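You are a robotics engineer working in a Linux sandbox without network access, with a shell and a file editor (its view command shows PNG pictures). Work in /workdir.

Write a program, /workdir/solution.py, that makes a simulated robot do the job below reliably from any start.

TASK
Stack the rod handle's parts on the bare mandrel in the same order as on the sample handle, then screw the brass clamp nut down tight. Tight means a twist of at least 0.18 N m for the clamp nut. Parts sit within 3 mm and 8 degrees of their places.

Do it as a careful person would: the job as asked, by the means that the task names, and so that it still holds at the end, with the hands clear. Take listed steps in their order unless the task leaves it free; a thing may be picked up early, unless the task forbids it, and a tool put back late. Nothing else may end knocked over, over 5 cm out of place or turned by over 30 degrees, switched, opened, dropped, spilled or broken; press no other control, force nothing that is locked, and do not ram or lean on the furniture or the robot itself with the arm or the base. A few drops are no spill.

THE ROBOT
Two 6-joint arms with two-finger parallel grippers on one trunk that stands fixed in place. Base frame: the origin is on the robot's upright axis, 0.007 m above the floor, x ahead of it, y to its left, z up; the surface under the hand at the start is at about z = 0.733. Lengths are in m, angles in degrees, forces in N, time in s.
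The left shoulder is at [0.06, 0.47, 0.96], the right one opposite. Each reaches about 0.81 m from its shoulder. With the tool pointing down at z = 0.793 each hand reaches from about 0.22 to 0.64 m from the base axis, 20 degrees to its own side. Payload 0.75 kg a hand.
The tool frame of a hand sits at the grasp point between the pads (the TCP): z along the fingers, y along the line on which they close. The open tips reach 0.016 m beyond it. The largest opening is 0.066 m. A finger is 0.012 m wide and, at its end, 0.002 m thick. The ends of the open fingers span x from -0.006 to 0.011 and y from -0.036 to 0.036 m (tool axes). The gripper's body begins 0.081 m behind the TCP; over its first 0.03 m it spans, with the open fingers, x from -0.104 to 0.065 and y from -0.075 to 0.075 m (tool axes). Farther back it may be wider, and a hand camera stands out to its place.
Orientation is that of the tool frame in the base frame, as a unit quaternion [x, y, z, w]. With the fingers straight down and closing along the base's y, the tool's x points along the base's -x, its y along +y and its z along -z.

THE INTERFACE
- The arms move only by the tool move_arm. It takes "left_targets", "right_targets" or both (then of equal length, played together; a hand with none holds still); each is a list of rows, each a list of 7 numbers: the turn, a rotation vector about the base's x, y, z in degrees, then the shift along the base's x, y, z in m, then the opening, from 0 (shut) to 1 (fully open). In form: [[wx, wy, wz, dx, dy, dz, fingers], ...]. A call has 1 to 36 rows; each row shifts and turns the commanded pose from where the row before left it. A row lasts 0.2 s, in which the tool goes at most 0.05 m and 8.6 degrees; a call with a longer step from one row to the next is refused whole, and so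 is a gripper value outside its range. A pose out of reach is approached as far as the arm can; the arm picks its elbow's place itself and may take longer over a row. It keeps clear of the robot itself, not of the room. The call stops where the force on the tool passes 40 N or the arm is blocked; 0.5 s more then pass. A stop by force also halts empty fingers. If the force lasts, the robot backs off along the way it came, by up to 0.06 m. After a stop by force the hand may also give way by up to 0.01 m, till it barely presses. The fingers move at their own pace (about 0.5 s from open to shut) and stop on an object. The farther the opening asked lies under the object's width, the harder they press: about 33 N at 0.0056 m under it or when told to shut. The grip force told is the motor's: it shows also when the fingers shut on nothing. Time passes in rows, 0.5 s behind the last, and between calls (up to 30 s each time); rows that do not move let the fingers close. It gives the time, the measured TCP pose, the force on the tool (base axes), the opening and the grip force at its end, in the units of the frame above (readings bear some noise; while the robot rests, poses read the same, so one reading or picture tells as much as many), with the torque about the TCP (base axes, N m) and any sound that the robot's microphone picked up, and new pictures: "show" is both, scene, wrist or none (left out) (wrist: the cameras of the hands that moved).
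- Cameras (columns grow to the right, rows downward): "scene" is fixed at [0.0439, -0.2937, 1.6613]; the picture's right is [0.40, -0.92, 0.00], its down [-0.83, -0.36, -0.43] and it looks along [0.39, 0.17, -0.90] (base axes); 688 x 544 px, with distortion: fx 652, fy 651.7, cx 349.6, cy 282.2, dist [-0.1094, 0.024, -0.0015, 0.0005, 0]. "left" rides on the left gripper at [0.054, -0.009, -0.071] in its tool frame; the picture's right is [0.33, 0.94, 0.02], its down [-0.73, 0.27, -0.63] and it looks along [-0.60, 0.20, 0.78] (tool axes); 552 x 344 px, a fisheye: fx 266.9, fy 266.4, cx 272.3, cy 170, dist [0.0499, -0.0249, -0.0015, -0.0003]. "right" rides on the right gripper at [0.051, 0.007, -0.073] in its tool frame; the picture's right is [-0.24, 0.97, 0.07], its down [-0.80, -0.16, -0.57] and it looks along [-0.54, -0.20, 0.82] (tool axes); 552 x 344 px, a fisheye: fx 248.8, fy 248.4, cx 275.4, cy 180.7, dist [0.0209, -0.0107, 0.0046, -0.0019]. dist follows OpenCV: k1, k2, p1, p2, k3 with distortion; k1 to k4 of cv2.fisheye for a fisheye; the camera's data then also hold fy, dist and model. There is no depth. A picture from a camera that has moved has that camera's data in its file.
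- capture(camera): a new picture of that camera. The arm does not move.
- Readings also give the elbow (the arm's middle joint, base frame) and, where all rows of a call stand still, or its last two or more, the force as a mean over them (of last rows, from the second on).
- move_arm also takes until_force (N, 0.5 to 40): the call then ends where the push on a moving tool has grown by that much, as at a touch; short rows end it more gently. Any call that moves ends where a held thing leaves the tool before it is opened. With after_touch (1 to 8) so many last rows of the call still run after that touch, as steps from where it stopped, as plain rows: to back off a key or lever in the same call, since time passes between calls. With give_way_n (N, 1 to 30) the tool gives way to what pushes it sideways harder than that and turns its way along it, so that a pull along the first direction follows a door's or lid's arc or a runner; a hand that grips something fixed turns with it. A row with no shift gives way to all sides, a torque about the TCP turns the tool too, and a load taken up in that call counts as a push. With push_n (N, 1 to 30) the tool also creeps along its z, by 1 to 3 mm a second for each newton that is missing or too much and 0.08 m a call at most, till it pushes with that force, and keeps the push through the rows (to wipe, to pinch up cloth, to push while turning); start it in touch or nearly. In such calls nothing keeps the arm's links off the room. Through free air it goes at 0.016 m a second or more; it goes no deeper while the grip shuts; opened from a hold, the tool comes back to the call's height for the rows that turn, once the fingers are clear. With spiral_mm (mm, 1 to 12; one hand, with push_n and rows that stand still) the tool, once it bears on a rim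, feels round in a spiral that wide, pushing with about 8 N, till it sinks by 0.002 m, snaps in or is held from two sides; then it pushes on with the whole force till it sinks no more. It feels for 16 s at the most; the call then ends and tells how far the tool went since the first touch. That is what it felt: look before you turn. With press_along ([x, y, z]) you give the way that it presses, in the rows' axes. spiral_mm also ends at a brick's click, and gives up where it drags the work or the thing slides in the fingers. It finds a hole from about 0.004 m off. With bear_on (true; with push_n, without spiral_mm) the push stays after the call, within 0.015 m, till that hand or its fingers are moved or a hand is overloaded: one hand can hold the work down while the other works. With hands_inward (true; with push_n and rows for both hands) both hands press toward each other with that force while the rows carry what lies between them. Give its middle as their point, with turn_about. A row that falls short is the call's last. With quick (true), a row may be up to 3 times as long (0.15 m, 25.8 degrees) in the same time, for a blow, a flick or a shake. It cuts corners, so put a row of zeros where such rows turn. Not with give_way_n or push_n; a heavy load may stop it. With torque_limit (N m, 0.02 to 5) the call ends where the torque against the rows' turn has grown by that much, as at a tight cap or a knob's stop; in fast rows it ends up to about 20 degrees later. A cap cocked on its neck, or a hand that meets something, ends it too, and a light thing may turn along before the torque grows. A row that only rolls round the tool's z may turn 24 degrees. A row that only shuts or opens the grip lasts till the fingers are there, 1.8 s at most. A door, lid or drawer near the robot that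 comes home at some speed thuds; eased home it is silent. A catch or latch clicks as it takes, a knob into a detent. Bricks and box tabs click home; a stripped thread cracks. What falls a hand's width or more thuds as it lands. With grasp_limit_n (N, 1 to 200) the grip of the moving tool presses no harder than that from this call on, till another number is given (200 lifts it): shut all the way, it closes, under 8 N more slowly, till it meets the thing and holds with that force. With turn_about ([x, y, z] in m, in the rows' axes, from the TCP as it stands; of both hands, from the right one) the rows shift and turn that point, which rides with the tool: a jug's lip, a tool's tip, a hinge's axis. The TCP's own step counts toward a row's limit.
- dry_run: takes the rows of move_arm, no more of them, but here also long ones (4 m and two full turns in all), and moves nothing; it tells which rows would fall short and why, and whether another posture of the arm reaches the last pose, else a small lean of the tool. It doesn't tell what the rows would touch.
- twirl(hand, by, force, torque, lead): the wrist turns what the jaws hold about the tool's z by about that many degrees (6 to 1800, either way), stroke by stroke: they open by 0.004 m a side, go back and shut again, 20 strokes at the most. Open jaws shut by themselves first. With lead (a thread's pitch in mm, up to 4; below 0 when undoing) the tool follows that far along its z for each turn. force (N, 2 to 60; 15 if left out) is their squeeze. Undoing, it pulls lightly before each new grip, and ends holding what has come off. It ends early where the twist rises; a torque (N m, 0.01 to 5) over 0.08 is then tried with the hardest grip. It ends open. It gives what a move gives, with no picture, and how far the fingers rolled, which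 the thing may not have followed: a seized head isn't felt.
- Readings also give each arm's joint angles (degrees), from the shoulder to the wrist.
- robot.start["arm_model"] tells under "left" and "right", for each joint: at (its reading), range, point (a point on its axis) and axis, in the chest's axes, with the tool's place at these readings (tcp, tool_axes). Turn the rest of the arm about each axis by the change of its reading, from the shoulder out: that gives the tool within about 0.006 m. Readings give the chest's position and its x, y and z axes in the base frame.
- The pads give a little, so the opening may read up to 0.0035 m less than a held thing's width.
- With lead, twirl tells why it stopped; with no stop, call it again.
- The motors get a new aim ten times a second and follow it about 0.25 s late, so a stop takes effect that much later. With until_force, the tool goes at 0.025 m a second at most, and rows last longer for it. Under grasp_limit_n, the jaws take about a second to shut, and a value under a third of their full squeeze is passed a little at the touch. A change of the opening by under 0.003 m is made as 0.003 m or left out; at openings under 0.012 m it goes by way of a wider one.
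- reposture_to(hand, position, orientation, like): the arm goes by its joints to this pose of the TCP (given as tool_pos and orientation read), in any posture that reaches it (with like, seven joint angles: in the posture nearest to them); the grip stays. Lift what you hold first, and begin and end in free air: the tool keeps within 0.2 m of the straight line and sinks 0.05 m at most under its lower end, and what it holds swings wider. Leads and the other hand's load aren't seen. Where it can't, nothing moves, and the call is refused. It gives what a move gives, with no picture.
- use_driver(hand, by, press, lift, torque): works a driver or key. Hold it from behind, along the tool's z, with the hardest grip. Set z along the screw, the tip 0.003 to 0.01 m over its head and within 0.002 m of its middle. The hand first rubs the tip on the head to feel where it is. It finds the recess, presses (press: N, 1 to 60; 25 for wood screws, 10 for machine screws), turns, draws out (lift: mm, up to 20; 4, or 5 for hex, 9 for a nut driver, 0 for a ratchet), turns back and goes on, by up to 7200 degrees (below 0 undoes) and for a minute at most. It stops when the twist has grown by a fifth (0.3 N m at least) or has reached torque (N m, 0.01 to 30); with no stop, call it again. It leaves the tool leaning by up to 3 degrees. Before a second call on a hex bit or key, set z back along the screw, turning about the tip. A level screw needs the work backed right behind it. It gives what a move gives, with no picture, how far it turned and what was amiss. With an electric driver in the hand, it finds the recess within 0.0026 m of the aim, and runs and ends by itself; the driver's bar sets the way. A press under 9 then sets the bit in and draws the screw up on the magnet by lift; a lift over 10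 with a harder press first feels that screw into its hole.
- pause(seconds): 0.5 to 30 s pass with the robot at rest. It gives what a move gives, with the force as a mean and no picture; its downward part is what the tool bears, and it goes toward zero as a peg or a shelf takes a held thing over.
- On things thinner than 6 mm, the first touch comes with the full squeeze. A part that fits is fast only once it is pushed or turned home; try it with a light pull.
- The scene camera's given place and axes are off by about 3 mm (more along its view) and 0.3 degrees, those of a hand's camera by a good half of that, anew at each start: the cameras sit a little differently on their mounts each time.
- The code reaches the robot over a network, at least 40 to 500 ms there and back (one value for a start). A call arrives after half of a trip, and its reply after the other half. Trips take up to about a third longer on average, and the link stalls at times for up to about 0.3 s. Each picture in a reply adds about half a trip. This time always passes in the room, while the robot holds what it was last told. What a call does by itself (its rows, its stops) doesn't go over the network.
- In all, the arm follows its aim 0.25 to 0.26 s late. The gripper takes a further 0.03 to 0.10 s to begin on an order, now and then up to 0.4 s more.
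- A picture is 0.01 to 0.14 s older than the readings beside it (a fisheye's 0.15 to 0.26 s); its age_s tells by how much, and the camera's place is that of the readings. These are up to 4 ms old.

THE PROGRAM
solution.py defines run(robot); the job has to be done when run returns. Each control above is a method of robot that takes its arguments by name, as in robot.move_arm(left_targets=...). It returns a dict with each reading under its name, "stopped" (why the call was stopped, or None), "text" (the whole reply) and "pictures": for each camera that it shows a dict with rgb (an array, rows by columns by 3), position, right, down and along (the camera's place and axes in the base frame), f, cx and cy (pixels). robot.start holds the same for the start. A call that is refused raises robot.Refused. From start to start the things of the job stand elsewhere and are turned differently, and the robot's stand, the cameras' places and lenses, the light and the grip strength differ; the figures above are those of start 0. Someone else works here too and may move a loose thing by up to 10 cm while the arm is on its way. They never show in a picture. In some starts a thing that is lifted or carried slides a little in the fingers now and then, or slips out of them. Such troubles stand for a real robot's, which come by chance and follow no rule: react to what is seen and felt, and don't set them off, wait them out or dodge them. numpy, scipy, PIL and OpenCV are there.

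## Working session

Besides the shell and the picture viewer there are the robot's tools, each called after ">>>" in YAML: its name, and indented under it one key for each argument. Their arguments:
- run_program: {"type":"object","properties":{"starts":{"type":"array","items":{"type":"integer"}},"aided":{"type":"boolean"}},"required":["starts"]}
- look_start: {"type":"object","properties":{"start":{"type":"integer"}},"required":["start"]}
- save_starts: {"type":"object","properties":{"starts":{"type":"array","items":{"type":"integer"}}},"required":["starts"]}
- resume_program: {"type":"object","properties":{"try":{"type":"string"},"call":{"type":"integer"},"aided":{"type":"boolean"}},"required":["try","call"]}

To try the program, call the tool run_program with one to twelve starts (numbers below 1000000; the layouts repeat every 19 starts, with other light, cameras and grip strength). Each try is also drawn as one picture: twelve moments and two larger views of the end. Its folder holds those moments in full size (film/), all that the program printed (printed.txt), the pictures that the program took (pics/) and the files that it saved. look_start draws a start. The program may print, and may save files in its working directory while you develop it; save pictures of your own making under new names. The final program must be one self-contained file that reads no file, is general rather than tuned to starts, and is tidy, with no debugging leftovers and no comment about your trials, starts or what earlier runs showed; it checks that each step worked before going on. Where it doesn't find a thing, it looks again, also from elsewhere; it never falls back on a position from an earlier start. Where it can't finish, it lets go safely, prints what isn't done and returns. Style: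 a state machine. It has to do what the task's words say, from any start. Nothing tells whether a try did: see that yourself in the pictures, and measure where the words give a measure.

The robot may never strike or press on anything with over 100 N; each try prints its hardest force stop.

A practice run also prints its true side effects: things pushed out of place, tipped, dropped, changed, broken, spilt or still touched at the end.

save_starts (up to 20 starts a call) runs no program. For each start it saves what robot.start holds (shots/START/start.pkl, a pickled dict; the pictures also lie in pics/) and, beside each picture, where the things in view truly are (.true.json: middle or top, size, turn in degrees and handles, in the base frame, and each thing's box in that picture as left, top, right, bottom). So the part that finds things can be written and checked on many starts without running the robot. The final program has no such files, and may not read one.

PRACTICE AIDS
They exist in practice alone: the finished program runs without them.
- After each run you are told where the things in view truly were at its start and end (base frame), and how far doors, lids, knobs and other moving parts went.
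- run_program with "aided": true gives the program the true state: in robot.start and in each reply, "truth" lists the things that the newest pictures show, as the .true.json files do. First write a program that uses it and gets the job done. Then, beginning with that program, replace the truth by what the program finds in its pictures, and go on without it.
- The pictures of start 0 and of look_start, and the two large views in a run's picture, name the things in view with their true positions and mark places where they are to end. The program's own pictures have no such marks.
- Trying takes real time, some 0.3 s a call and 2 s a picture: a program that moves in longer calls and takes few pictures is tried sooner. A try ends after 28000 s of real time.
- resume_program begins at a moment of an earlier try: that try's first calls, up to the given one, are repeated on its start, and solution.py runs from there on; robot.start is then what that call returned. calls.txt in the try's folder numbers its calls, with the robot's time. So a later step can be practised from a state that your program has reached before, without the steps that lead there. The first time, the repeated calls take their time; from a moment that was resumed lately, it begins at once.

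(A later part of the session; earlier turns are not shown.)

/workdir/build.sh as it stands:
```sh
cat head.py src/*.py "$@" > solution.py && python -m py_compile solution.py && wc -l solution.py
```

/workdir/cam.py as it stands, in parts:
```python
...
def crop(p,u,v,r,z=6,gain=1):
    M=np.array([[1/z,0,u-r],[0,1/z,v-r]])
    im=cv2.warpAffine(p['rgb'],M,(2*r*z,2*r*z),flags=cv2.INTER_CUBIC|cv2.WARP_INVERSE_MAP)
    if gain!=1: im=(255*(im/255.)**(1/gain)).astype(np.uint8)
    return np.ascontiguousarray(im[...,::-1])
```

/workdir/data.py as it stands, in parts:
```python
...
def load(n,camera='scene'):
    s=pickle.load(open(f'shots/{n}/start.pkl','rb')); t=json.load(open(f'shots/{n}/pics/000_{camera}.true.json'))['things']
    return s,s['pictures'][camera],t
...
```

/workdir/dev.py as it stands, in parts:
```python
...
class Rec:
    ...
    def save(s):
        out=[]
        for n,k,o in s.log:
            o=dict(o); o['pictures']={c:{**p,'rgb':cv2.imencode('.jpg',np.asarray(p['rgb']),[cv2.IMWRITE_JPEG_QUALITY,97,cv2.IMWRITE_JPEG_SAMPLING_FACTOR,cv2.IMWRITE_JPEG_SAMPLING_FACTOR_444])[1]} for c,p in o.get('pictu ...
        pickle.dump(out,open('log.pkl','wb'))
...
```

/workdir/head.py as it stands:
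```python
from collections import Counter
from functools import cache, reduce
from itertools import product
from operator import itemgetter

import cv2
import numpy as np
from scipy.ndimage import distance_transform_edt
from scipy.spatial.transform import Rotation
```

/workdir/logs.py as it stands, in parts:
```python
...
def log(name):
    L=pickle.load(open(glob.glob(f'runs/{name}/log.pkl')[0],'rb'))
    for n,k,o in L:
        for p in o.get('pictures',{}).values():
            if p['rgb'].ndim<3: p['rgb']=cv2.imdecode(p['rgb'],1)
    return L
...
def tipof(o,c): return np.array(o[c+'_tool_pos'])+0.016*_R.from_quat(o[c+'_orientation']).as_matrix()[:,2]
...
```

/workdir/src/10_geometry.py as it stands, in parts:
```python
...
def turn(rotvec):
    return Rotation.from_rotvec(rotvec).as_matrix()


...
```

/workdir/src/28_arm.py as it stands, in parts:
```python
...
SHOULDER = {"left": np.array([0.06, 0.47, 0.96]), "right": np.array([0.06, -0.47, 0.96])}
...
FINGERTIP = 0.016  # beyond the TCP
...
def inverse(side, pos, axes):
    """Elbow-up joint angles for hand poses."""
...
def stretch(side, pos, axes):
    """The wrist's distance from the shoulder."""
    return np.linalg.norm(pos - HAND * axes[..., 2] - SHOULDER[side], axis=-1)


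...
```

```bash
cd /workdir && ls runs/045_start100 && wc -l runs/045_start100/calls.txt && ls runs/045_start100/pics | wc -l && head -c 600 runs/045_start100/calls.txt && ls runs/045_start100/pics | grep png | sed -n 1,140p | tr '\n' ' '; cmp solution.py final_v1.py
```

```text
calls.txt
film
film.png
pics
printed.txt
solution.py
534 runs/045_start100/calls.txt
520
1 3.8 s move_arm
2 6.6 s move_arm
3 6.7 s capture
4 15.6 s move_arm
5 17.3 s move_arm
6 19.1 s move_arm
7 22.0 s move_arm
8 23.7 s move_arm
9 24.9 s move_arm
10 29.2 s move_arm
11 29.2 s capture
12 36.8 s move_arm
13 40.8 s move_arm
14 45.3 s move_arm
15 45.3 s capture
16 54.4 s move_arm
17 56.6 s move_arm
18 57.6 s move_arm
19 59.0 s move_arm
20 64.0 s move_arm
21 64.0 s capture
22 72.6 s move_arm
23 74.9 s move_arm
24 76.9 s move_arm
25 77.8 s move_arm
26 78.8 s move_arm
27 79.8 s move_arm
28 80.8 s move_arm
29 81.7 s move_arm
30 82.7 s move_arm
31 83.7 s move_arm
32 84.7 s move_arm
33 85.6 000_left.png 000_right.png 000_scene.png 004_scene.png 005_left.png 007_left.png 008_left.png 009_left.png 012_left.png 015_scene.png 016_left.png 018_left.png 021_scene.png 022_right.png 024_right.png 029_scene.png 030_left.png 032_left.png 047_left.png 055_left.png 064_left.png 077_left.png 086_left.png 087_left.png 090_left.png 098_left.png 099_left.png 109_left.png 111_left.png 114_scene.png 115_left.png 116_left.png 129_left.png 135_left.png 136_left.png 139_left.png 150_left.png 152_left.png 155_scene.png 156_right.png 157_right.png 170_right.png 171_right.png 193_right.png 198_scene.png 199_left.png 200_left.png 205_scene.png 206_left.png 207_left.png 212_scene.png 213_left.png 214_left.png 215_left.png 217_left.png 221_scene.png 222_right.png 224_left.png 226_right.png 229_left.png 231_right.png 233_left.png 236_right.png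 238_left.png 241_scene.png 242_right.png 244_left.png 246_right.png 249_left.png 251_right.png 253_left.png 255_right.png 258_left.png 261_scene.png 262_left.png 263_left.png 267_scene.png 268_left.png 269_left.png 271_right.png 273_left.png 276_right.png 278_left.png 280_right.png 281_right.png 284_scene.png 285_left.png 286_left.png 287_left.png 288_left.png 290_right.png 291_right.png 292_right.png 293_right.png 297_scene.png 298_left.png 299_left.png 300_left.png 301_left.png 303_right.png 304_right.png 305_right.png 306_right.png 310_scene.png 311_left.png 312_left.png 313_left.png 314_left.png 316_right.png 317_right.png 318_right.png 319_right.png 323_scene.png 324_left.png 325_left.png 326_left.png 327_left.png 329_right.png 330_right.png 331_right.png 332_right.png 336_scene.png 337_left.png 338_left.png 339_left.png 340_left.png 342_right.png 343_right.png 344_right.png 345_right.png 348_scene.png 349_left.png 350_left.png 351_left.png 352_left.png 354_right.png 355_right.png 356_right.png 357_right.png 360_scene.png 
```

View /workdir/runs/045_start100/film.png

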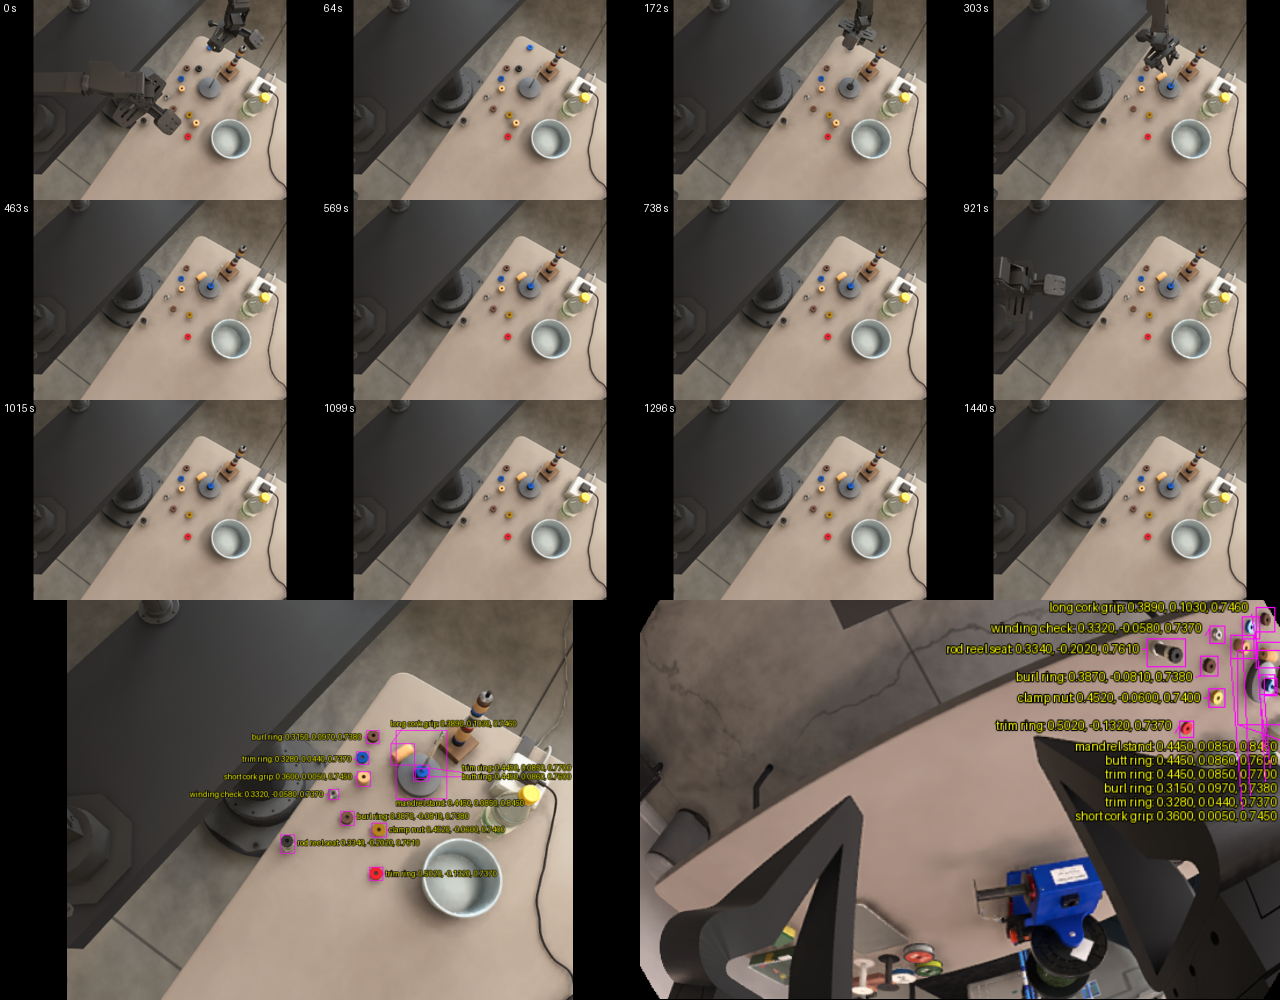

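```bash
cd /workdir && sed -n 168,222p runs/045_start100/calls.txt | awk '{printf "%s:%s ", $1,$2}'; echo; python - <<'EOF'
from PIL import Image,ImageDraw
names='171_right 193_right 198_scene 199_left 200_left 205_scene 213_left 215_left 217_left'.split()
W,H=552,344
im=Image.new('RGB',(W*3,H*3))
for i,n in enumerate(names):
    p=Image.open(f'runs/045_start100/pics/{n}.png').convert('RGB')
    if 'scene' in n: p=p.crop((320,80,596,252+20)).resize((W,H+40)).crop((0,0,W,H))
    ImageDraw.Draw(p).text((4,4),n,fill=(255,255,0)); im.paste(p,(W*(i%3),H*(i//3)))
im.save('v/a.png')
EOF
```

```text
168:301.3 169:303.3 170:304.7 171:311.9 172:311.9 173:319.9 174:323.3 175:325.2 176:326.6 177:330.7 178:330.8 179:339.1 180:343.2 181:348.4 182:350.5 183:351.6 184:352.9 185:357.7 186:357.8 187:364.3 188:368.2 189:371.9 190:376.0 191:379.2 192:383.1 193:386.3 194:390.1 195:392.9 196:396.0 197:398.8 198:402.1 199:404.4 200:407.2 201:409.6 202:411.2 203:413.2 204:413.3 205:419.8 206:423.7 207:427.3 208:431.4 209:434.6 210:438.5 211:441.7 212:445.6 213:448.4 214:451.6 215:454.3 216:457.6 217:460.0 218:462.9 219:465.2 220:466.9 221:468.8 222:468.9 
```

View /workdir/v/a.png

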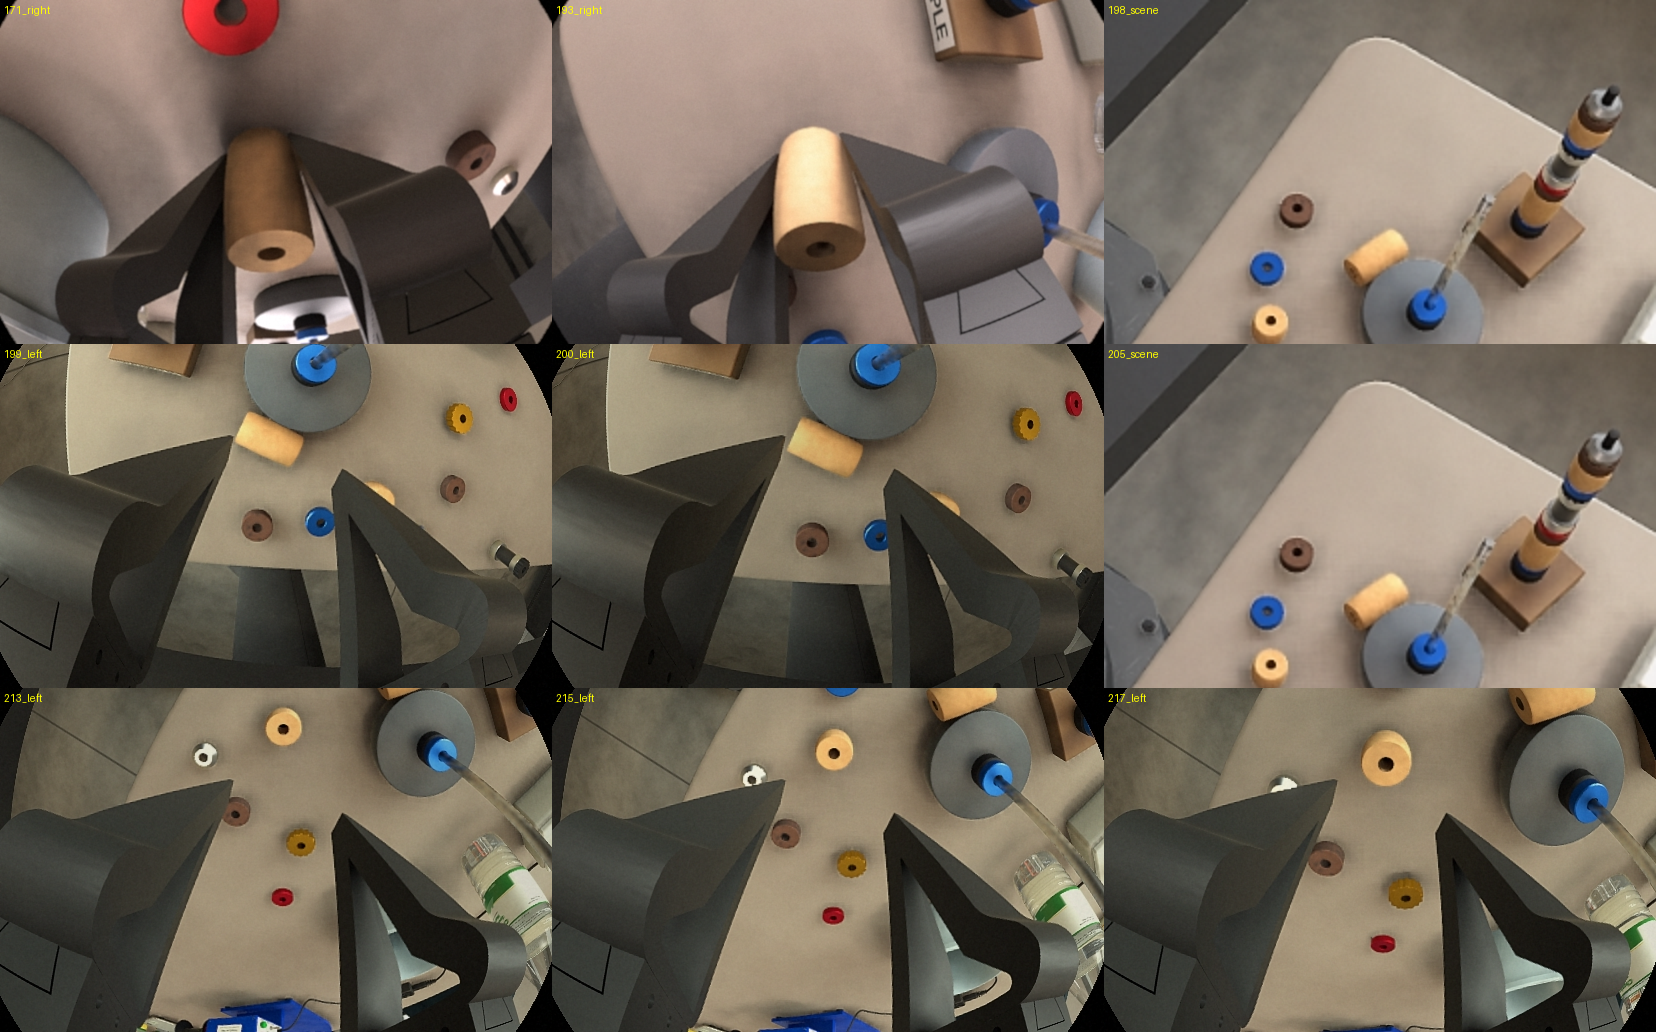

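```bash
cd /workdir && echo "MAX_CALLS=176; START_SETBACKS=0" > x_lim.py && sh build.sh dev.py x_lim.py exp.py
```

```text
1719 solution.py
```

>>> run_program:
  starts: [100]
  aided: true

```text
start 100: the program ran to its end; ended at 355 s after 222 calls; force stops 0; side effects: rh blue0 is still touched; picture: runs/046_start100/film.png
truly, at the start (base frame, m): mandrel stand middle [0.445, 0.085, 0.845], turned -88.0 degrees; butt ring middle [0.357, 0.129, 0.739], turned -90.0 degrees; trim ring middle [0.332, 0.245, 0.737], turned -132.0 degrees; long cork grip middle [0.494, -0.076, 0.755], turned -145.0 degrees; burl ring middle [0.316, 0.098, 0.738], turned 60.0 degrees; trim ring middle [0.502, -0.132, 0.737], turned -14.0 degrees; rod reel seat middle [0.334, -0.202, 0.761], turned -134.0 degrees; trim ring middle [0.328, 0.044, 0.737], turned -38.0 degrees; short cork grip middle [0.36, 0.005, 0.745], turned 12.0 degrees; burl ring middle [0.387, -0.081, 0.738], turned -167.0 degrees; winding check middle [0.332, -0.058, 0.737], turned 144.0 degrees; clamp nut middle [0.452, -0.06, 0.74], turned -98.0 degrees; sample rod handle middle [0.462, 0.199, 0.846], turned -98.0 degrees; lid middle [0.62, 0.094, 0.943], turned -26.0 degrees; water bottle middle [0.62, 0.094, 0.839], turned -26.0 degrees; spooler plug middle [0.618, 0.202, 0.795], turned -84.0 degrees
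truly, at the end (base frame, m): mandrel stand middle [0.445, 0.085, 0.845], turned -88.0 degrees; butt ring middle [0.445, 0.085, 0.76], turned -69.0 degrees; trim ring middle [0.445, 0.086, 0.952], turned -97.0 degrees; long cork grip middle [0.494, -0.076, 0.755], turned -145.0 degrees; burl ring middle [0.316, 0.098, 0.738], turned 60.0 degrees; trim ring middle [0.502, -0.132, 0.737], turned -14.0 degrees; rod reel seat middle [0.334, -0.202, 0.761], turned -134.0 degrees; trim ring middle [0.328, 0.044, 0.737], turned -38.0 degrees; short cork grip middle [0.36, 0.005, 0.745], turned 12.0 degrees; burl ring middle [0.387, -0.081, 0.738], turned -167.0 degrees; winding check middle [0.332, -0.058, 0.737], turned 144.0 degrees; clamp nut middle [0.452, -0.06, 0.74], turned -98.0 degrees; lid middle [0.62, 0.094, 0.943], turned -26.0 degrees; sample rod handle middle [0.462, 0.199, 0.846], turned -98.0 degrees; water bottle middle [0.62, 0.094, 0.839], turned -26.0 degrees; spooler plug middle [0.618, 0.202, 0.795], turned -84.0 degrees
truly, parts that move: power switch turns from -12 (shut) to 12 (open) degrees: 12 at the start, 12 to 12 on the way, 12 at the end
17 Setback: the butt ring is not where it was
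74 Setback: the butt ring sits askew in the fingers
222 Not done: still to be put on the mandrel: blue ring, blue ring, red ring, burl ring, burl ring, long cork, short
222 Not done: the nut is not tight.
```

```bash
cd /workdir && sed -n 132,172p runs/045_start100/calls.txt | awk '{printf "%s:%s%s ", $1,$2,($4=="capture"?"C":"")}'; echo; cat runs/045_start100/pics/193_right.json; echo; cat runs/045_start100/pics/171_right.json; ls runs/045_start100/film; grep -n "Setback\|askew\|held\|STOPPED\|IN" runs/046_start100/notes.txt | head -40
```

```text
132:231.7 133:232.7 134:233.7 135:234.6 136:235.6 137:236.6 138:237.6 139:238.6 140:239.5 141:240.5 142:241.7 143:243.2 144:244.6 145:252.7 146:255.3 147:256.9 148:257.7 149:259.0 150:264.4 151:265.9 152:267.0 153:268.0 154:269.1 155:270.1 156:271.3 157:272.3 158:273.2 159:274.2 160:275.2 161:276.2 162:277.4 163:278.6 164:280.0 165:286.8 166:286.8C 167:297.6 168:301.3 169:303.3 170:304.7 171:311.9 172:311.9C 
{"position": [0.3278, 0.1677, 0.8458], "right": [0.931, -0.2484, 0.2677], "down": [-0.2935, -0.945, 0.1438], "along": [0.2173, -0.2125, -0.9527], "f": 270.1, "cx": 276.8, "cy": 171.4, "fy": 269.6, "dist": [0.0389, -0.0033, -0.0028, -0.0026], "model": "fisheye", "age_s": 0.168}
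{"position": [0.4949, -0.1381, 0.816], "right": [-0.991, -0.1156, 0.0682], "down": [-0.0397, 0.7378, 0.6738], "along": [-0.1283, 0.665, -0.7357], "f": 270.1, "cx": 276.8, "cy": 171.4, "fy": 269.6, "dist": [0.0389, -0.0033, -0.0028, -0.0026], "model": "fisheye", "age_s": 0.174}00_0s.png
01_64s.png
02_172s.png
03_303s.png
04_463s.png
05_569s.png
06_738s.png
07_921s.png
08_1015s.png
09_1099s.png
10_1296s.png
11_1440s.png
10:17 Setback: the butt ring is not where it was
27:72    held [10.2 -0.9 -0.6] [-0.4  3. ] 0.77 0.0256
28:74    held [ 9.9 -0.2 -0.4] [-4.   2.6] 0.82 0.0256
30:74 Setback: the butt ring sits askew in the fingers
46:120    held [-0.8 -0.5 -1. ] [1.  3.4] 0.88 0.0259
47:122    held [-0.9 -0.1 -0.7] [-1.5  2. ] 0.88 0.0256
49:129    STOPPED [-5.6  5.4 -0.1] drop 0.0
50:130    held [-0.9 -0.2 -0.6] [-1.8  2.1] 0.88 0.0256
52:138    STOPPED [-0.1  0.2 -1. ] drop -0.1
53:139    held [-0.9 -0.  -0.8] [-2.5  2.7] 0.88 0.0256
55:147    IN [ 0.5  0.6 -9.3] drop -0.6
56:147    held [-0.1 -0.5 -2.3] [ 0.4 -1. ] 0.82 0.0266
66:165    held [ 0.4 -0.4 -2.9] [-0.   2.3] 0.94 0.0245
67:167    held [ 0.1 -0.2 -2.4] [-2.   2.8] 0.88 0.0245
69:174    STOPPED [-4.4 -0.3 -2.8] drop -0.6
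70:175    held [ 0.6 -0.5 -2.9] [-3.5  3.8] 0.83 0.0245
72:180    STOPPED [-3.3  1.2 -2.2] drop -1.1
73:181    held [ 0.4  0.2 -3.1] [-3.9  5.1] 0.81 0.0245
76:185    STOPPED [-3.2  1.3 -1.2] drop -2.2
77:186    held [ 0.3 -0.3 -2.8] [-4.5  5.3] 0.81 0.0245
79:190    STOPPED [-2.8  0.4 -0.2] drop -3.3
80:191    held [ 0.2 -0.3 -2.8] [-4.6  5.2] 0.84 0.0245
82:194    STOPPED [-2.3  1.6 -0.4] drop -3.4
83:195    held [ 0.3 -0.1 -3.2] [-5.2  6.1] 0.86 0.0245
85:203    STOPPED [ 1.2 -0.1 -0.8] drop -3.4
86:204    held [ 0.3 -0.4 -3.2] [-5.4  6.2] 0.81 0.0245
88:212    STOPPED [ 0.8  0.  -0.8] drop -3.5
89:213    held [-0.1 -0.2 -3.5] [-5.6  6.1] 0.84 0.0245
91:222    IN [-0.   1.2 -8.5] drop -3.6
```

```bash
cd /workdir && cut -c1-150 runs/046_start100/notes.txt | sed -n 1,72p
```

```text
6 tip [442.2  87.4 961. ] scale 0.912 table 0.7373 [-1.1  1.3 -0. ] [-45.   1.] [-0.8  0.5  2.3  0.1 -0.5  0.9 -0.7  0.9  1.1]
9 rehearse [442.1  86.7 961. ] rod [ -0.4   0.1 223.6] stray [ 0.1 -0.5 -0. ]
12 sample [453.4 202.1 737.3] 0.52 True
13 sample [453.9 199.9 737.3] 0.51 True
15 butt ring right [ 330.9 -200.3] [105.   0.] 0.015 0.074
16    part [   9.4   14.6 -116.4] dz 12 [-0.8 -1.5] 0.96 0.91
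16       kinds {'butt': 0.71, 'reel': 0.54}
17    part [ -6.4   1.1 -22.8] dz 26 [ 0.3 -3.5] 0.7 0.92
17    part [ -6.4   1.1 -22.8] dz 26 [ 0.3 -3.5] 0.7 0.92
17 Setback: the butt ring is not where it was
21    fallen [606.   80.  737.3] 0.0
21 butt ring left [360.6 122.3] [-79.   1.] 0.013 0.023
22    part [  -4.5   11.7 -121.4] dz 5 [-0.6  2.1] 1.0 0.93
22       kinds {'butt': 0.89, 'reel': 0.47}
23    part [ -0.1  -4.2 -44.1] dz 2 [-1.5  4.5] 0.98 0.95
23       kinds {'butt': 0.94}
36    touch True -6.3 [ 0.6 -2.2 -2.8] 0.84
36       off [ 6.1  2.  -0.1] 8.7
42    touch True 0.6 [-1.   2.   3.3] 0.83
42       off [ 4.   1.9 -0.1] 6.0
51    touch True -0.2 [-0.7  1.9  3.3] 0.95
51       off [-4.  -0.9 -0.1] 6.8
62    touch True -0.1 [-1.6  1.8  2.8] 0.87
62       off [ 7.6 -0.7 -0.1] 6.7
71    touch True 2.3 [-0.5  2.   4.1] 0.95
71       off [-10.   -0.5  -0.1] 1.9
72    held [10.2 -0.9 -0.6] [-0.4  3. ] 0.77 0.0256
74    held [ 9.9 -0.2 -0.4] [-4.   2.6] 0.82 0.0256
74    SLID [-0.3  0.7  0.2]
74 Setback: the butt ring sits askew in the fingers
75    put down [350. 180.] [-123.   -1.] -1
94    fallen [360.  176.  737.3] 0.55
94 butt ring left [357.3 182.3] [-134.    1.] 0.012 0.031
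95    lies [   0.3    9.  -121.1] 6 [  0.   0. 100.] 1.0 [1.14, 0.87, 1.0, 1.17, 1.03, 1.18, 1.1, 1.88]
95    clear 0.98
96    lies [ -2.   -1.  -58.8] 4 [  0.   0. 100.] 0.99 [1.26, 1.29, 1.0, 1.28, 1.23, 1.09, 1.22, 1.86]
96    clear 0.97
97    part [   0.3    1.7 -121.1] dz 5 [0.9 1.9] 0.9 0.94
97       kinds {'butt': 0.91, 'reel': 0.43}
98    part [ -0.4  -2.3 -42.5] dz 2 [2.4 5. ] 0.95 0.96
98       kinds {'butt': 0.96}
112    touch True -6.6 [-1.3 -2.  -2.9] 0.88
112       off [ 3.8  3.1 -0.1] 1.9
119    touch True 0.6 [1.  2.2 3.8] 0.88
119       off [ 2.   0.7 -0.1] 3.7
120    held [-0.8 -0.5 -1. ] [1.  3.4] 0.88 0.0259
122    held [-0.9 -0.1 -0.7] [-1.5  2. ] 0.88 0.0256
122    tip [-0.8  0.4 -0. ] [-1.4  0.7] False 0.82
129    STOPPED [-5.6  5.4 -0.1] drop 0.0
130    held [-0.9 -0.2 -0.6] [-1.8  2.1] 0.88 0.0256
130    tip [-0.5  0.1 -0. ] [-1.1  0.5] False 0.77
138    STOPPED [-0.1  0.2 -1. ] drop -0.1
139    held [-0.9 -0.  -0.8] [-2.5  2.7] 0.88 0.0256
139    tip [ 1.1 -0.3 -0. ] [ 0.9 -0.5] False 0.77
147    IN [ 0.5  0.6 -9.3] drop -0.6
147    held [-0.1 -0.5 -2.3] [ 0.4 -1. ] 0.82 0.0266
149    hangs [  7.3  -3.2 -25. ] 167 0.16
149    top 0.16 0.93
151 blue ring left [336.1 237.9] [-82.   1.] 0.019 0.046
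152    part [  -4.3   12.1 -135. ] dz -4 [-0.3  1.1] 1.0 0.92
152       kinds {'blue': 0.9}
153    part [  2.1  -3.  -30.4] dz -2 [-0.2  1.9] 0.97 0.91
153       kinds {'blue': 0.91}
164    touch True -2.7 [ 0.2 -0.   0.2] 0.93
164       off [ 1.6 -0.3 -0.1] 10.7
165    held [ 0.4 -0.4 -2.9] [-0.   2.3] 0.94 0.0245
167    held [ 0.1 -0.2 -2.4] [-2.   2.8] 0.88 0.0245
167    tip [ 0.  -0.3  0. ] [-0.3 -0.4 -0.6 -1.2] False 0.95
174    STOPPED [-4.4 -0.3 -2.8] drop -0.6
175    held [ 0.6 -0.5 -2.9] [-3.5  3.8] 0.83 0.0245
175    tip [-0.3 -0.3 -0. ] [-0.9 -0.2 -0.6 -0.6] False 0.96
180    STOPPED [-3.3  1.2 -2.2] drop -1.1
```

```bash
cd /workdir && cat logs.py lib.py; cat mv1.py; cat state.py; cat brief.py
```

```text
import pickle,glob
import cv2
def log(name):
    L=pickle.load(open(glob.glob(f'runs/{name}/log.pkl')[0],'rb'))
    for n,k,o in L:
        for p in o.get('pictures',{}).values():
            if p['rgb'].ndim<3: p['rgb']=cv2.imdecode(p['rgb'],1)
    return L
def pics(L,cams=('left','right')):
    return [(i,c,p,o) for i,(n,k,o) in enumerate(L) if i for c,p in o.get('pictures',{}).items() if c in cams]
def truth(o):
    t=o['truth']; return t['things'] if isinstance(t,dict) else t
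import numpy as np
from scipy.spatial.transform import Rotation as _R
def tipof(o,c): return np.array(o[c+'_tool_pos'])+0.016*_R.from_quat(o[c+'_orientation']).as_matrix()[:,2]
def nearest(o,c): return min((t for t in truth(o) if 'size' in t),key=lambda t:np.linalg.norm((t['centre']-tipof(o,c))[:2]))
def exact(name):
    """log with the lossless pictures"""
    import os
    L=pickle.load(open(f'runs/{name}/log.pkl','rb'))
    for c in ('scene','left','right'):
        fs=sorted(glob.glob(f'runs/{name}/pics/*_{c}.png'),key=lambda f:int(os.path.basename(f).split('_')[0]))
        ps=[o['pictures'][c] for n,k,o in L if c in o.get('pictures',{})]
        if len(fs)!=len(ps): print('count',c,len(fs),len(ps))
        for j,p in enumerate(ps): p['rgb']=np.ascontiguousarray(cv2.imread(fs[j])[...,::-1]) if j<len(fs) else cv2.imdecode(p['rgb'],1)
    return L
import glob
exec(open('head.py').read()+''.join(open(f).read() for f in sorted(glob.glob('src/*.py'))))
np.set_printoptions(precision=3,suppress=True,linewidth=200)
import sys,pickle,glob,os
from logs import *
np.set_printoptions(precision=0,suppress=True,linewidth=200)
for f in sorted(glob.glob('runs/0[23]*/log.pkl')):
    L=pickle.load(open(f,'rb'))
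    if 'truth' not in L[0][2] or len(L)<300: continue
    last={}; out=[]
    for i,(n,k,o) in enumerate(L):
        if 'truth' not in o: continue
        T=[t for t in truth(o) if 'size' in t]
        names=[t['name'] for t in T]
        for t in T:
            key=t.get('id',t['name'])
            if 'id' not in t and t['name'] in('trim ring','burl ring'): continue
            c=np.array(t['centre'])
            if key in last:
                j,c0=last[key]
                if np.linalg.norm((c-c0)[:2])>0.012 and abs(c[2]-c0[2])<0.003 and t['foot_top_z'][0]<0.755:
                    d=min(np.linalg.norm(tipof(L[m][2],s)-c0) for m in range(j,i+1) for s in('left','right') if s+'_tool_pos' in L[m][2])
                    if d>0.035 : out.append(f"{j}-{i} {t['name']} {(c-c0)[:2]*1000} d{d*1000:.0f} t{o.get('time_s',0):.0f}")
            last[key]=(i,c)
    print(f[5:-8],len(L),out)
# state.py run call  -> code that restores the job at a state boundary
import sys,base64,pickle,os
name,i=sys.argv[1],int(sys.argv[2])
snaps=pickle.load(open(f'runs/{name}/snaps.pkl','rb')) if os.path.exists(f'runs/{name}/snaps.pkl') else pickle.load(open(f'cases/{name}.pkl','rb'))[1]
key=[k for k in snaps if k[0]==i]
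if not key: sys.exit(str([k for k in snaps if abs(k[0]-i)<40]))
print("import base64\nSTATE=pickle.loads(base64.b64decode(%r))\nFIRST=%r"%(base64.b64encode(pickle.dumps(snaps[key[0]])),key[0][1]))
print(key,file=sys.stderr)
import sys,re
for n in sys.argv[1:]:
    print('==',n); line=''
    for l in open(f'runs/{n}/notes.txt'):
        i,t=l.rstrip().split(' ',1); t2=re.sub(r'\s+',' ',t).replace('[ ','[').strip()
        if t.startswith('centre'): continue
        if not t.startswith(' '):
            if line: print(line)
            line=f'{i} {t2[:70]}'
        elif t2.startswith('off'): line+=' o'+t2[3:t2.index(']')+1].strip()
        elif t2.startswith(('STOPPED','IN')): line+=' '+t2[:2]+t2[t2.index('['):t2.index(']')+1]
        elif t2.startswith('put'): line+=' PUT'
        elif not t2.startswith(('part','touch','held','tip','trail','kinds','nut','top','bear','sync')): line+=' '+t2[:50]
    print(line)
```

```bash
cd /workdir && cat > tr1.py <<'EOF'
import sys,pickle
from lib import *
from logs import tipof
np.set_printoptions(precision=1,suppress=True,linewidth=200)
L=pickle.load(open(f'runs/{sys.argv[1]}/log.pkl','rb')); a,b=int(sys.argv[2]),int(sys.argv[3])
for i in range(a,b+1):
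    n,k,o=L[i]
    s='left' if 'left_targets' in k else 'right' if 'right_targets' in k else None
    if not s: continue
    p=tipof(o,s); d=p-SHOULDER[s]; r=np.hypot(*d[:2]); u=d[:2]/r
    T=np.array(k[s+'_targets']); c=T[:,3:6].sum(0)*1000
    q=np.delete(o[s+'_joint angles'],2)
    print(i,len(T),'cmd r%.1f z%.1f'%(c[:2]@u,c[2]),'| r%.1f z%.1f'%(r*1000,p[2]*1000),q,'F',np.array(o.get(s+'_mean force',o[s+'_force'])),'pic' if o.get('pictures') else '')
EOF
python tr1.py 046_start100 166 194; echo;  python tr1.py 046_start100 36 71
```

```text
166 4 cmd r4.7 z83.1 | r358.5 z807.2 [ 40.5  15.8 118.5  -2.7  44.5 -39.9] F [-0.5  0.6 -4. ] 
167 20 cmd r175.0 z197.4 | r542.9 z1010.5 [ 45.7  45.3  25.6  -1.4 108.    0.3] F [-7.   7.3 -3.6] pic
168 4 cmd r-3.1 z-38.7 | r536.7 z957.6 [ 46.   44.8  37.1  -2.  101.8   0.5] F [ 10.7 -10.8   4.5] 
169 2 cmd r0.0 z-2.0 | r536.8 z957.6 [ 46.   44.5  37.6  -2.1 101.4   0.6] F [ 1.9 -1.8  1. ] 
170 2 cmd r0.1 z-2.0 | r536.1 z957.6 [ 46.   44.5  37.6  -2.1 101.6   0.6] F [ 7.3 -6.4  2.4] 
171 2 cmd r0.1 z-2.0 | r536.2 z957.6 [ 46.   44.5  37.7  -2.1 101.4   0.6] F [ 8.9 -8.9  6. ] 
172 2 cmd r0.1 z-2.0 | r536.2 z957.6 [ 46.   44.4  37.8  -2.1 101.4   0.6] F [ 1.3 -1.7  2.9] 
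173 2 cmd r0.1 z-2.0 | r536.2 z957.6 [ 46.   44.4  37.8  -2.1 101.4   0.6] F [ 7.2 -7.2  6.3] 
174 3 cmd r-0.3 z7.0 | r536.1 z957.6 [ 46.   44.4  37.8  -2.1 101.4   0.6] F [-0.   0.3 -0.1] pic
175 9 cmd r3.6 z41.2 | r541.3 z1012.1 [ 45.9  45.1  25.9  -1.7 108.2   0.6] F [-8.9  8.8 -5.1] pic
176 5 cmd r-2.0 z-44.8 | r536.3 z957.6 [ 45.7  45.1  36.5  -1.6 102.4   0.5] F [ 7.  -7.9  4.4] 
177 2 cmd r0.0 z-2.0 | r536.3 z957.6 [ 45.7  45.1  36.5  -1.6 102.4   0.5] F [ 5.  -5.7  5.5] 
178 2 cmd r0.1 z-2.0 | r536.7 z957.6 [ 45.7  45.1  36.7  -1.6 102.2   0.5] F [ 3.3 -3.6  8. ] 
179 2 cmd r0.1 z-2.0 | r537.5 z957.7 [ 45.7  45.   36.9  -1.6 101.9   0.5] F [ 6.2 -6.1 10.7] 
180 3 cmd r-0.2 z7.0 | r537.2 z959.1 [ 45.7  45.   36.6  -1.7 102.1   0.1] F [-2.9  2.5 -2. ] pic
181 10 cmd r2.6 z42.7 | r540.9 z1009.4 [ 45.8  44.9  26.7  -1.5 107.8   0.2] F [-8.3  8.5 -5. ] pic
182 5 cmd r-0.8 z-43.2 | r537.6 z957.4 [ 45.9  44.9  37.   -2.1 101.7   0.7] F [ 7.9 -8.5  6.1] 
183 2 cmd r0.0 z-2.0 | r537.7 z957.4 [ 45.9  44.8  37.2  -2.1 101.5   0.7] F [ 7.6 -8.3  8.6] 
184 2 cmd r0.1 z-2.0 | r537.8 z957.4 [ 45.9  44.6  37.6  -2.1 101.1   0.7] F [ 6.6 -8.2 10. ] 
185 3 cmd r-0.3 z7.0 | r537.5 z962.2 [ 45.9  44.6  36.7  -2.1 101.9   0.7] F [-5.3  5.4 -3.7] pic
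186 9 cmd r1.4 z38.9 | r541.4 z1007.6 [ 45.9  45.   27.   -1.8 107.6   0.2] F [-2.   2.  -0.5] pic
187 5 cmd r-0.8 z-42.5 | r539.0 z961.3 [ 46.   45.   36.   -2.1 102.1   0.7] F [ 5.2 -5.   3.2] 
188 2 cmd r0.0 z-2.0 | r538.4 z957.3 [ 46.   44.7  37.3  -2.2 101.2   0.8] F [ 9.1 -8.2  8.7] 
189 2 cmd r0.0 z-2.0 | r538.6 z957.3 [ 46.   44.7  37.3  -2.2 101.2   0.8] F [ 5.9 -6.7  8.8] 
190 3 cmd r-0.3 z7.0 | r539.0 z957.3 [ 46.   44.7  37.3  -2.2 101.1   0.8] F [ 3.9 -3.9  1.8] pic
191 9 cmd r1.0 z39.5 | r542.0 z1009.7 [ 46.2  45.5  25.6  -1.8 108.2   0.7] F [-1.   1.   0.2] pic
192 5 cmd r-2.2 z-44.8 | r539.1 z957.1 [ 45.8  45.2  36.5  -2.1 101.7   0.4] F [ 7.3 -8.7  7.5] 
193 2 cmd r0.0 z-2.0 | r539.2 z957.1 [ 45.8  44.9  37.   -2.1 101.2   0.4] F [ 6.9 -9.6  9.4] 
194 3 cmd r-0.3 z7.0 | r539.1 z957.0 [ 45.7  44.9  37.   -2.  101.3   0.2] F [-0.1 -1.1 -0.4] pic

36 3 cmd r3.5 z7.0 | r446.6 z733.5 [ 49.6  36.8  99.1  -1.6  41.3 -28.8] F [-1.1  1.1  8.7] pic
37 4 cmd r5.5 z26.8 | r446.0 z745.1 [ 49.6  35.3  99.1  -1.6  43.  -28.7] F [ 1.  -2.3 -4.4] 
38 4 cmd r-4.1 z-24.8 | r449.3 z739.5 [ 49.7  35.4 100.6  -1.7  39.1 -28.1] F [ 1.2 -1.4  2.4] 
39 2 cmd r0.0 z-2.0 | r448.6 z736.2 [ 49.7  35.8 100.6  -1.7  38.9 -28.1] F [0.  0.1 2.1] 
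40 2 cmd r0.0 z-2.0 | r448.1 z734.2 [ 49.7  36.1 100.6  -1.7  38.7 -28.2] F [-0.8  1.5  4. ] 
41 2 cmd r0.0 z-2.0 | r448.2 z734.2 [ 49.7  36.1 100.6  -1.7  38.7 -28.3] F [-1.7  2.4  7.9] 
42 3 cmd r3.4 z7.0 | r448.2 z734.2 [ 49.7  36.1 100.6  -1.7  38.7 -28.3] F [-1.9  3.9  6. ] pic
43 4 cmd r5.5 z27.0 | r449.4 z746.4 [ 49.7  34.4 100.6  -1.7  40.1 -28.3] F [-0.2 -0.1 -3.8] 
44 4 cmd r1.0 z-22.6 | r455.9 z740.7 [ 49.7  36.2  98.6  -1.2  40.5 -28.6] F [-3.6  4.8  2.1] 
45 2 cmd r0.0 z-2.0 | r455.4 z738.0 [ 49.7  36.5  98.6  -1.2  40.2 -28.6] F [-3.4  3.5  2.7] 
46 2 cmd r0.0 z-2.0 | r455.6 z737.0 [ 49.7  36.7  98.6  -1.2  40.  -28.6] F [-2.5  2.3  2. ] 
47 2 cmd r-0.9 z-2.0 | r456.6 z734.2 [ 49.7  37.2  98.2  -1.2  40.  -28.6] F [-4.   5.1  1.3] 
48 2 cmd r0.0 z-2.0 | r456.6 z734.0 [ 49.7  37.2  98.2  -1.2  40.  -28.6] F [-1.5  2.5  3.6] 
49 2 cmd r-0.9 z-2.0 | r456.7 z734.0 [ 49.7  37.2  98.2  -1.2  40.  -28.6] F [-1.5  2.2  5.4] 
50 2 cmd r-1.0 z-2.0 | r456.7 z734.0 [ 49.7  37.2  98.2  -1.2  40.  -28.6] F [-1.5  1.8  8.8] 
51 3 cmd r3.3 z7.0 | r456.7 z734.0 [ 49.7  37.2  98.2  -1.2  40.  -28.7] F [-2.6  2.6  6.8] pic
52 4 cmd r5.5 z27.3 | r455.6 z745.1 [ 49.7  35.8  98.2  -1.3  41.8 -28.7] F [ 0.   0.8 -3.2] 
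53 4 cmd r-12.6 z-17.4 | r447.2 z736.9 [ 49.3  35.8 100.5  -1.2  39.6 -28.8] F [ 3.1 -4.2 -1.8] 
54 2 cmd r0.0 z-2.0 | r447.2 z736.8 [ 49.3  35.8 100.5  -1.8  39.5 -28.4] F [-0.5  0.8 -0.2] 
55 2 cmd r-0.9 z-2.0 | r447.8 z737.0 [ 49.3  35.8 100.5  -1.8  39.3 -28.4] F [ 1.5 -1.7 -0.2] 
56 2 cmd r-0.9 z-2.0 | r447.8 z737.0 [ 49.3  35.8 100.5  -1.8  39.3 -28.4] F [-1.   1.3  0.2] 
57 2 cmd r-0.9 z-2.0 | r448.0 z736.7 [ 49.3  35.8 100.5  -1.8  39.2 -28.4] F [-0.7  1.1  0.6] 
58 2 cmd r-0.9 z-2.0 | r447.2 z736.4 [ 49.3  35.8 100.5  -1.8  39.4 -28.4] F [-1.5  2.2  1.9] 
59 2 cmd r-1.0 z-2.0 | r446.2 z734.1 [ 49.3  36.1 100.5  -1.8  39.4 -28.4] F [-1.8  2.   2.1] 
60 2 cmd r0.0 z-2.0 | r446.2 z733.9 [ 49.3  36.1 100.5  -1.8  39.4 -28.4] F [-3.3  2.2  6.2] 
61 2 cmd r-1.0 z-2.0 | r446.2 z733.8 [ 49.3  36.1 100.5  -1.8  39.4 -28.5] F [-3.5  4.8 10. ] 
62 3 cmd r3.4 z7.0 | r446.2 z733.8 [ 49.3  36.1 100.5  -1.8  39.4 -28.5] F [-4.3  4.8  6.7] pic
63 4 cmd r5.4 z26.9 | r447.1 z744.6 [ 49.2  34.8 100.2  -1.8  41.  -28.5] F [ 0.2  0.3 -5. ] 
64 4 cmd r5.9 z-20.8 | r457.1 z741.6 [ 50.3  36.2  98.3  -1.9  40.9 -27.3] F [-3.3  4.1  2.4] 
65 2 cmd r0.0 z-2.0 | r457.6 z739.9 [ 50.3  36.5  98.3  -1.9  40.6 -27.3] F [-2.6  3.9  2.9] 
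66 2 cmd r0.0 z-2.0 | r458.3 z738.9 [ 50.3  36.6  98.3  -1.9  40.2 -27.3] F [-2.1  3.1  2.2] 
67 2 cmd r-0.9 z-2.0 | r457.3 z736.8 [ 50.3  36.9  98.2  -1.9  40.2 -27.3] F [-2.7  4.3  1.9] 
68 2 cmd r0.0 z-2.0 | r456.6 z734.3 [ 50.3  37.3  98.1  -1.9  40.2 -27.3] F [-3.8  5.5  3.1] 
69 2 cmd r0.0 z-2.0 | r456.6 z734.3 [ 50.3  37.3  98.1  -1.9  40.2 -27.3] F [-2.8  5.3  5.2] 
70 2 cmd r-0.9 z-2.0 | r456.8 z734.2 [ 50.4  37.3  98.1  -1.9  40.2 -27.3] F [-2.8  4.9  8.2] 
71 3 cmd r3.3 z7.0 | r460.5 z736.2 [ 50.3  37.3  97.6  -1.9  40.2 -27.3] F [-3.4  4.5  1.9] pic
```

```bash
cd /workdir && cat > lg1.py <<'EOF'
import pickle,glob
from lib import *
np.set_printoptions(precision=2,suppress=True,linewidth=200)
for f in sorted(glob.glob('runs/04[346]*/snaps.pkl')):
    S=pickle.load(open(f,'rb')); ks=list(S)
    out=[]
    for k in (ks[1],ks[-1]):
        for s in('left','right'):
            out.append(np.degrees(S[k]['arms'][s]['lag']))
    print(f[5:-10],*out[:2])
L=pickle.load(open('runs/046_start100/log.pkl','rb'))
o=L[0][2]; print({k:v for k,v in o.items() if k.startswith('left')})
S=pickle.load(open('runs/046_start100/snaps.pkl','rb'))
k=[k for k in S if k[1]=='thread'][-1]; print(k)
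a=S[k]['arms']['left']; aim,ax=a['aim'],a['aim_axes']
for i in range(k[0]+1,k[0]+4):
    for T in L[i][1]['left_targets']:
        tcp=aim-FINGERTIP*ax[:,2]+T[3:6]; ax=turn(np.radians(T[:3]))@ax; aim=tcp+FINGERTIP*ax[:,2]
        print(i,aim*1000,np.degrees(inverse('left',aim,ax)),round(stretch('left',aim,ax),4))
    print('  actual',L[i][2]['left_joint angles'])
EOF
python lg1.py | cut -c1-170 | awk 'NR<=16 || NR>30'
```

```text
043_start41 [-0.49 -0.31  1.83  0.6  -1.83 -0.65] [ 0.29  0.19  1.63 -0.4  -1.83  0.35]
043_start44 [-0.49  0.29  0.83  0.1  -1.13 -0.65] [ 0.79 -0.65  2.83 -0.7  -2.73  0.95]
043_start47 [-0.89 -0.29  1.53  0.3  -1.43 -0.95] [ 0.69  0.27  1.33 -0.3  -1.63  0.75]
043_start49 [-0.59  0.34  1.03  0.2  -1.43 -0.65] [ 0.09 -0.    1.63 -0.3  -1.73  0.15]
043_start50 [-1.29 -0.18  1.93  0.4  -2.13 -1.25] [ 0.19 -0.1   1.13 -0.2  -1.53  0.35]
043_start53 [-0.79 -0.14  2.33  0.4  -2.43 -0.95] [ 0.49 -0.31  1.63 -0.2  -1.63  0.55]
043_start54 [-0.49  0.02  1.03  0.4  -1.43 -0.55] [ 0.69  0.12  1.83 -0.5  -2.33  0.75]
043_start55 [-1.09 -0.07  1.73  0.7  -1.73 -1.05] [ 0.49  0.39  0.93 -0.4  -1.23  0.55]
044_start41 [-0.39 -0.31  1.93  0.6  -1.83 -0.45] [-0.11  0.09  1.73 -0.2  -1.83  0.05]
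044_start47 [-0.89 -0.29  1.53  0.3  -1.43 -0.95] [ 0.69  0.27  1.33 -0.3  -1.63  0.75]
044_start49 [-0.39  0.34  1.03  0.2  -1.33 -0.55] [ 0.19 -0.    1.63 -0.3  -1.73  0.25]
044_start58 [-0.49 -0.35  2.63  0.6  -2.43 -0.65] [ 0.19  0.09  1.33 -0.3  -1.53  0.35]
044_start59 [-1.19 -0.05  1.73  0.3  -2.03 -1.15] [ 0.19  0.16  1.33 -0.4  -1.63  0.25]
044_start61 [-0.19  0.19  1.23  0.1  -1.33 -0.45] [ 0.79 -0.28  1.93 -0.5  -2.03  0.95]
046_start100 [ 0.31 -0.11  1.53  0.3  -1.63  0.25] [ 0.89  0.49  0.93 -0.1  -1.33  1.05]
{'left_tool_pos': [0.3882, 0.1541, 0.9539], 'left_orientation': [0.0, 1.0, 0.004, -0.005], 'left_force': [-0.5, 0.3, -0.3], 'left_moment': [-0.04, 0.0, 0.0], 'left_grip_w
167 [ 435.59   92.96 1067.33] [-45.84  35.96  31.92   1.85 104.15  -0.12] 0.596
167 [ 435.59   92.96 1057.98] [-45.83  36.94  31.92   1.83 104.62  -0.15] 0.596
167 [ 435.59   92.96 1057.98] [-45.88  36.94  31.92   1.96 104.62  -0.39] 0.596
167 [ 437.76   90.73 1034.18] [-45.88  38.84  33.13   1.95 103.91  -0.42] 0.5948
167 [ 439.93   88.49 1010.37] [-45.88  41.28  33.32   1.95 103.67  -0.44] 0.5946
167 [ 439.93   88.49 1010.37] [-45.88  41.28  33.32   1.95 103.67  -0.44] 0.5946
167 [ 439.93   88.49 1010.37] [-45.88  41.28  33.32   1.95 103.67  -0.44] 0.5946
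  actual [45.7, 45.3, 0.0, 25.6, -1.4, 108.0, 0.3]
168 [438.55  89.97 991.03] [-45.97  41.19  37.27   2.17 101.53  -0.54] 0.5903
168 [437.17  91.44 971.69] [-46.06  41.6   40.29   2.4   99.81  -0.65] 0.5865
168 [437.17  91.44 971.69] [-46.06  41.6   40.29   2.4   99.81  -0.65] 0.5865
168 [437.17  91.44 971.69] [-46.06  41.6   40.29   2.4   99.81  -0.65] 0.5865
  actual [46.0, 44.8, 0.0, 37.1, -2.0, 101.8, 0.5]
169 [437.17  91.44 969.69] [-46.06  41.5   40.86   2.39  99.34  -0.67] 0.5857
169 [437.17  91.44 969.69] [-46.06  41.5   40.86   2.39  99.34  -0.67] 0.5857
  actual [46.0, 44.5, 0.0, 37.6, -2.1, 101.4, 0.6]
```

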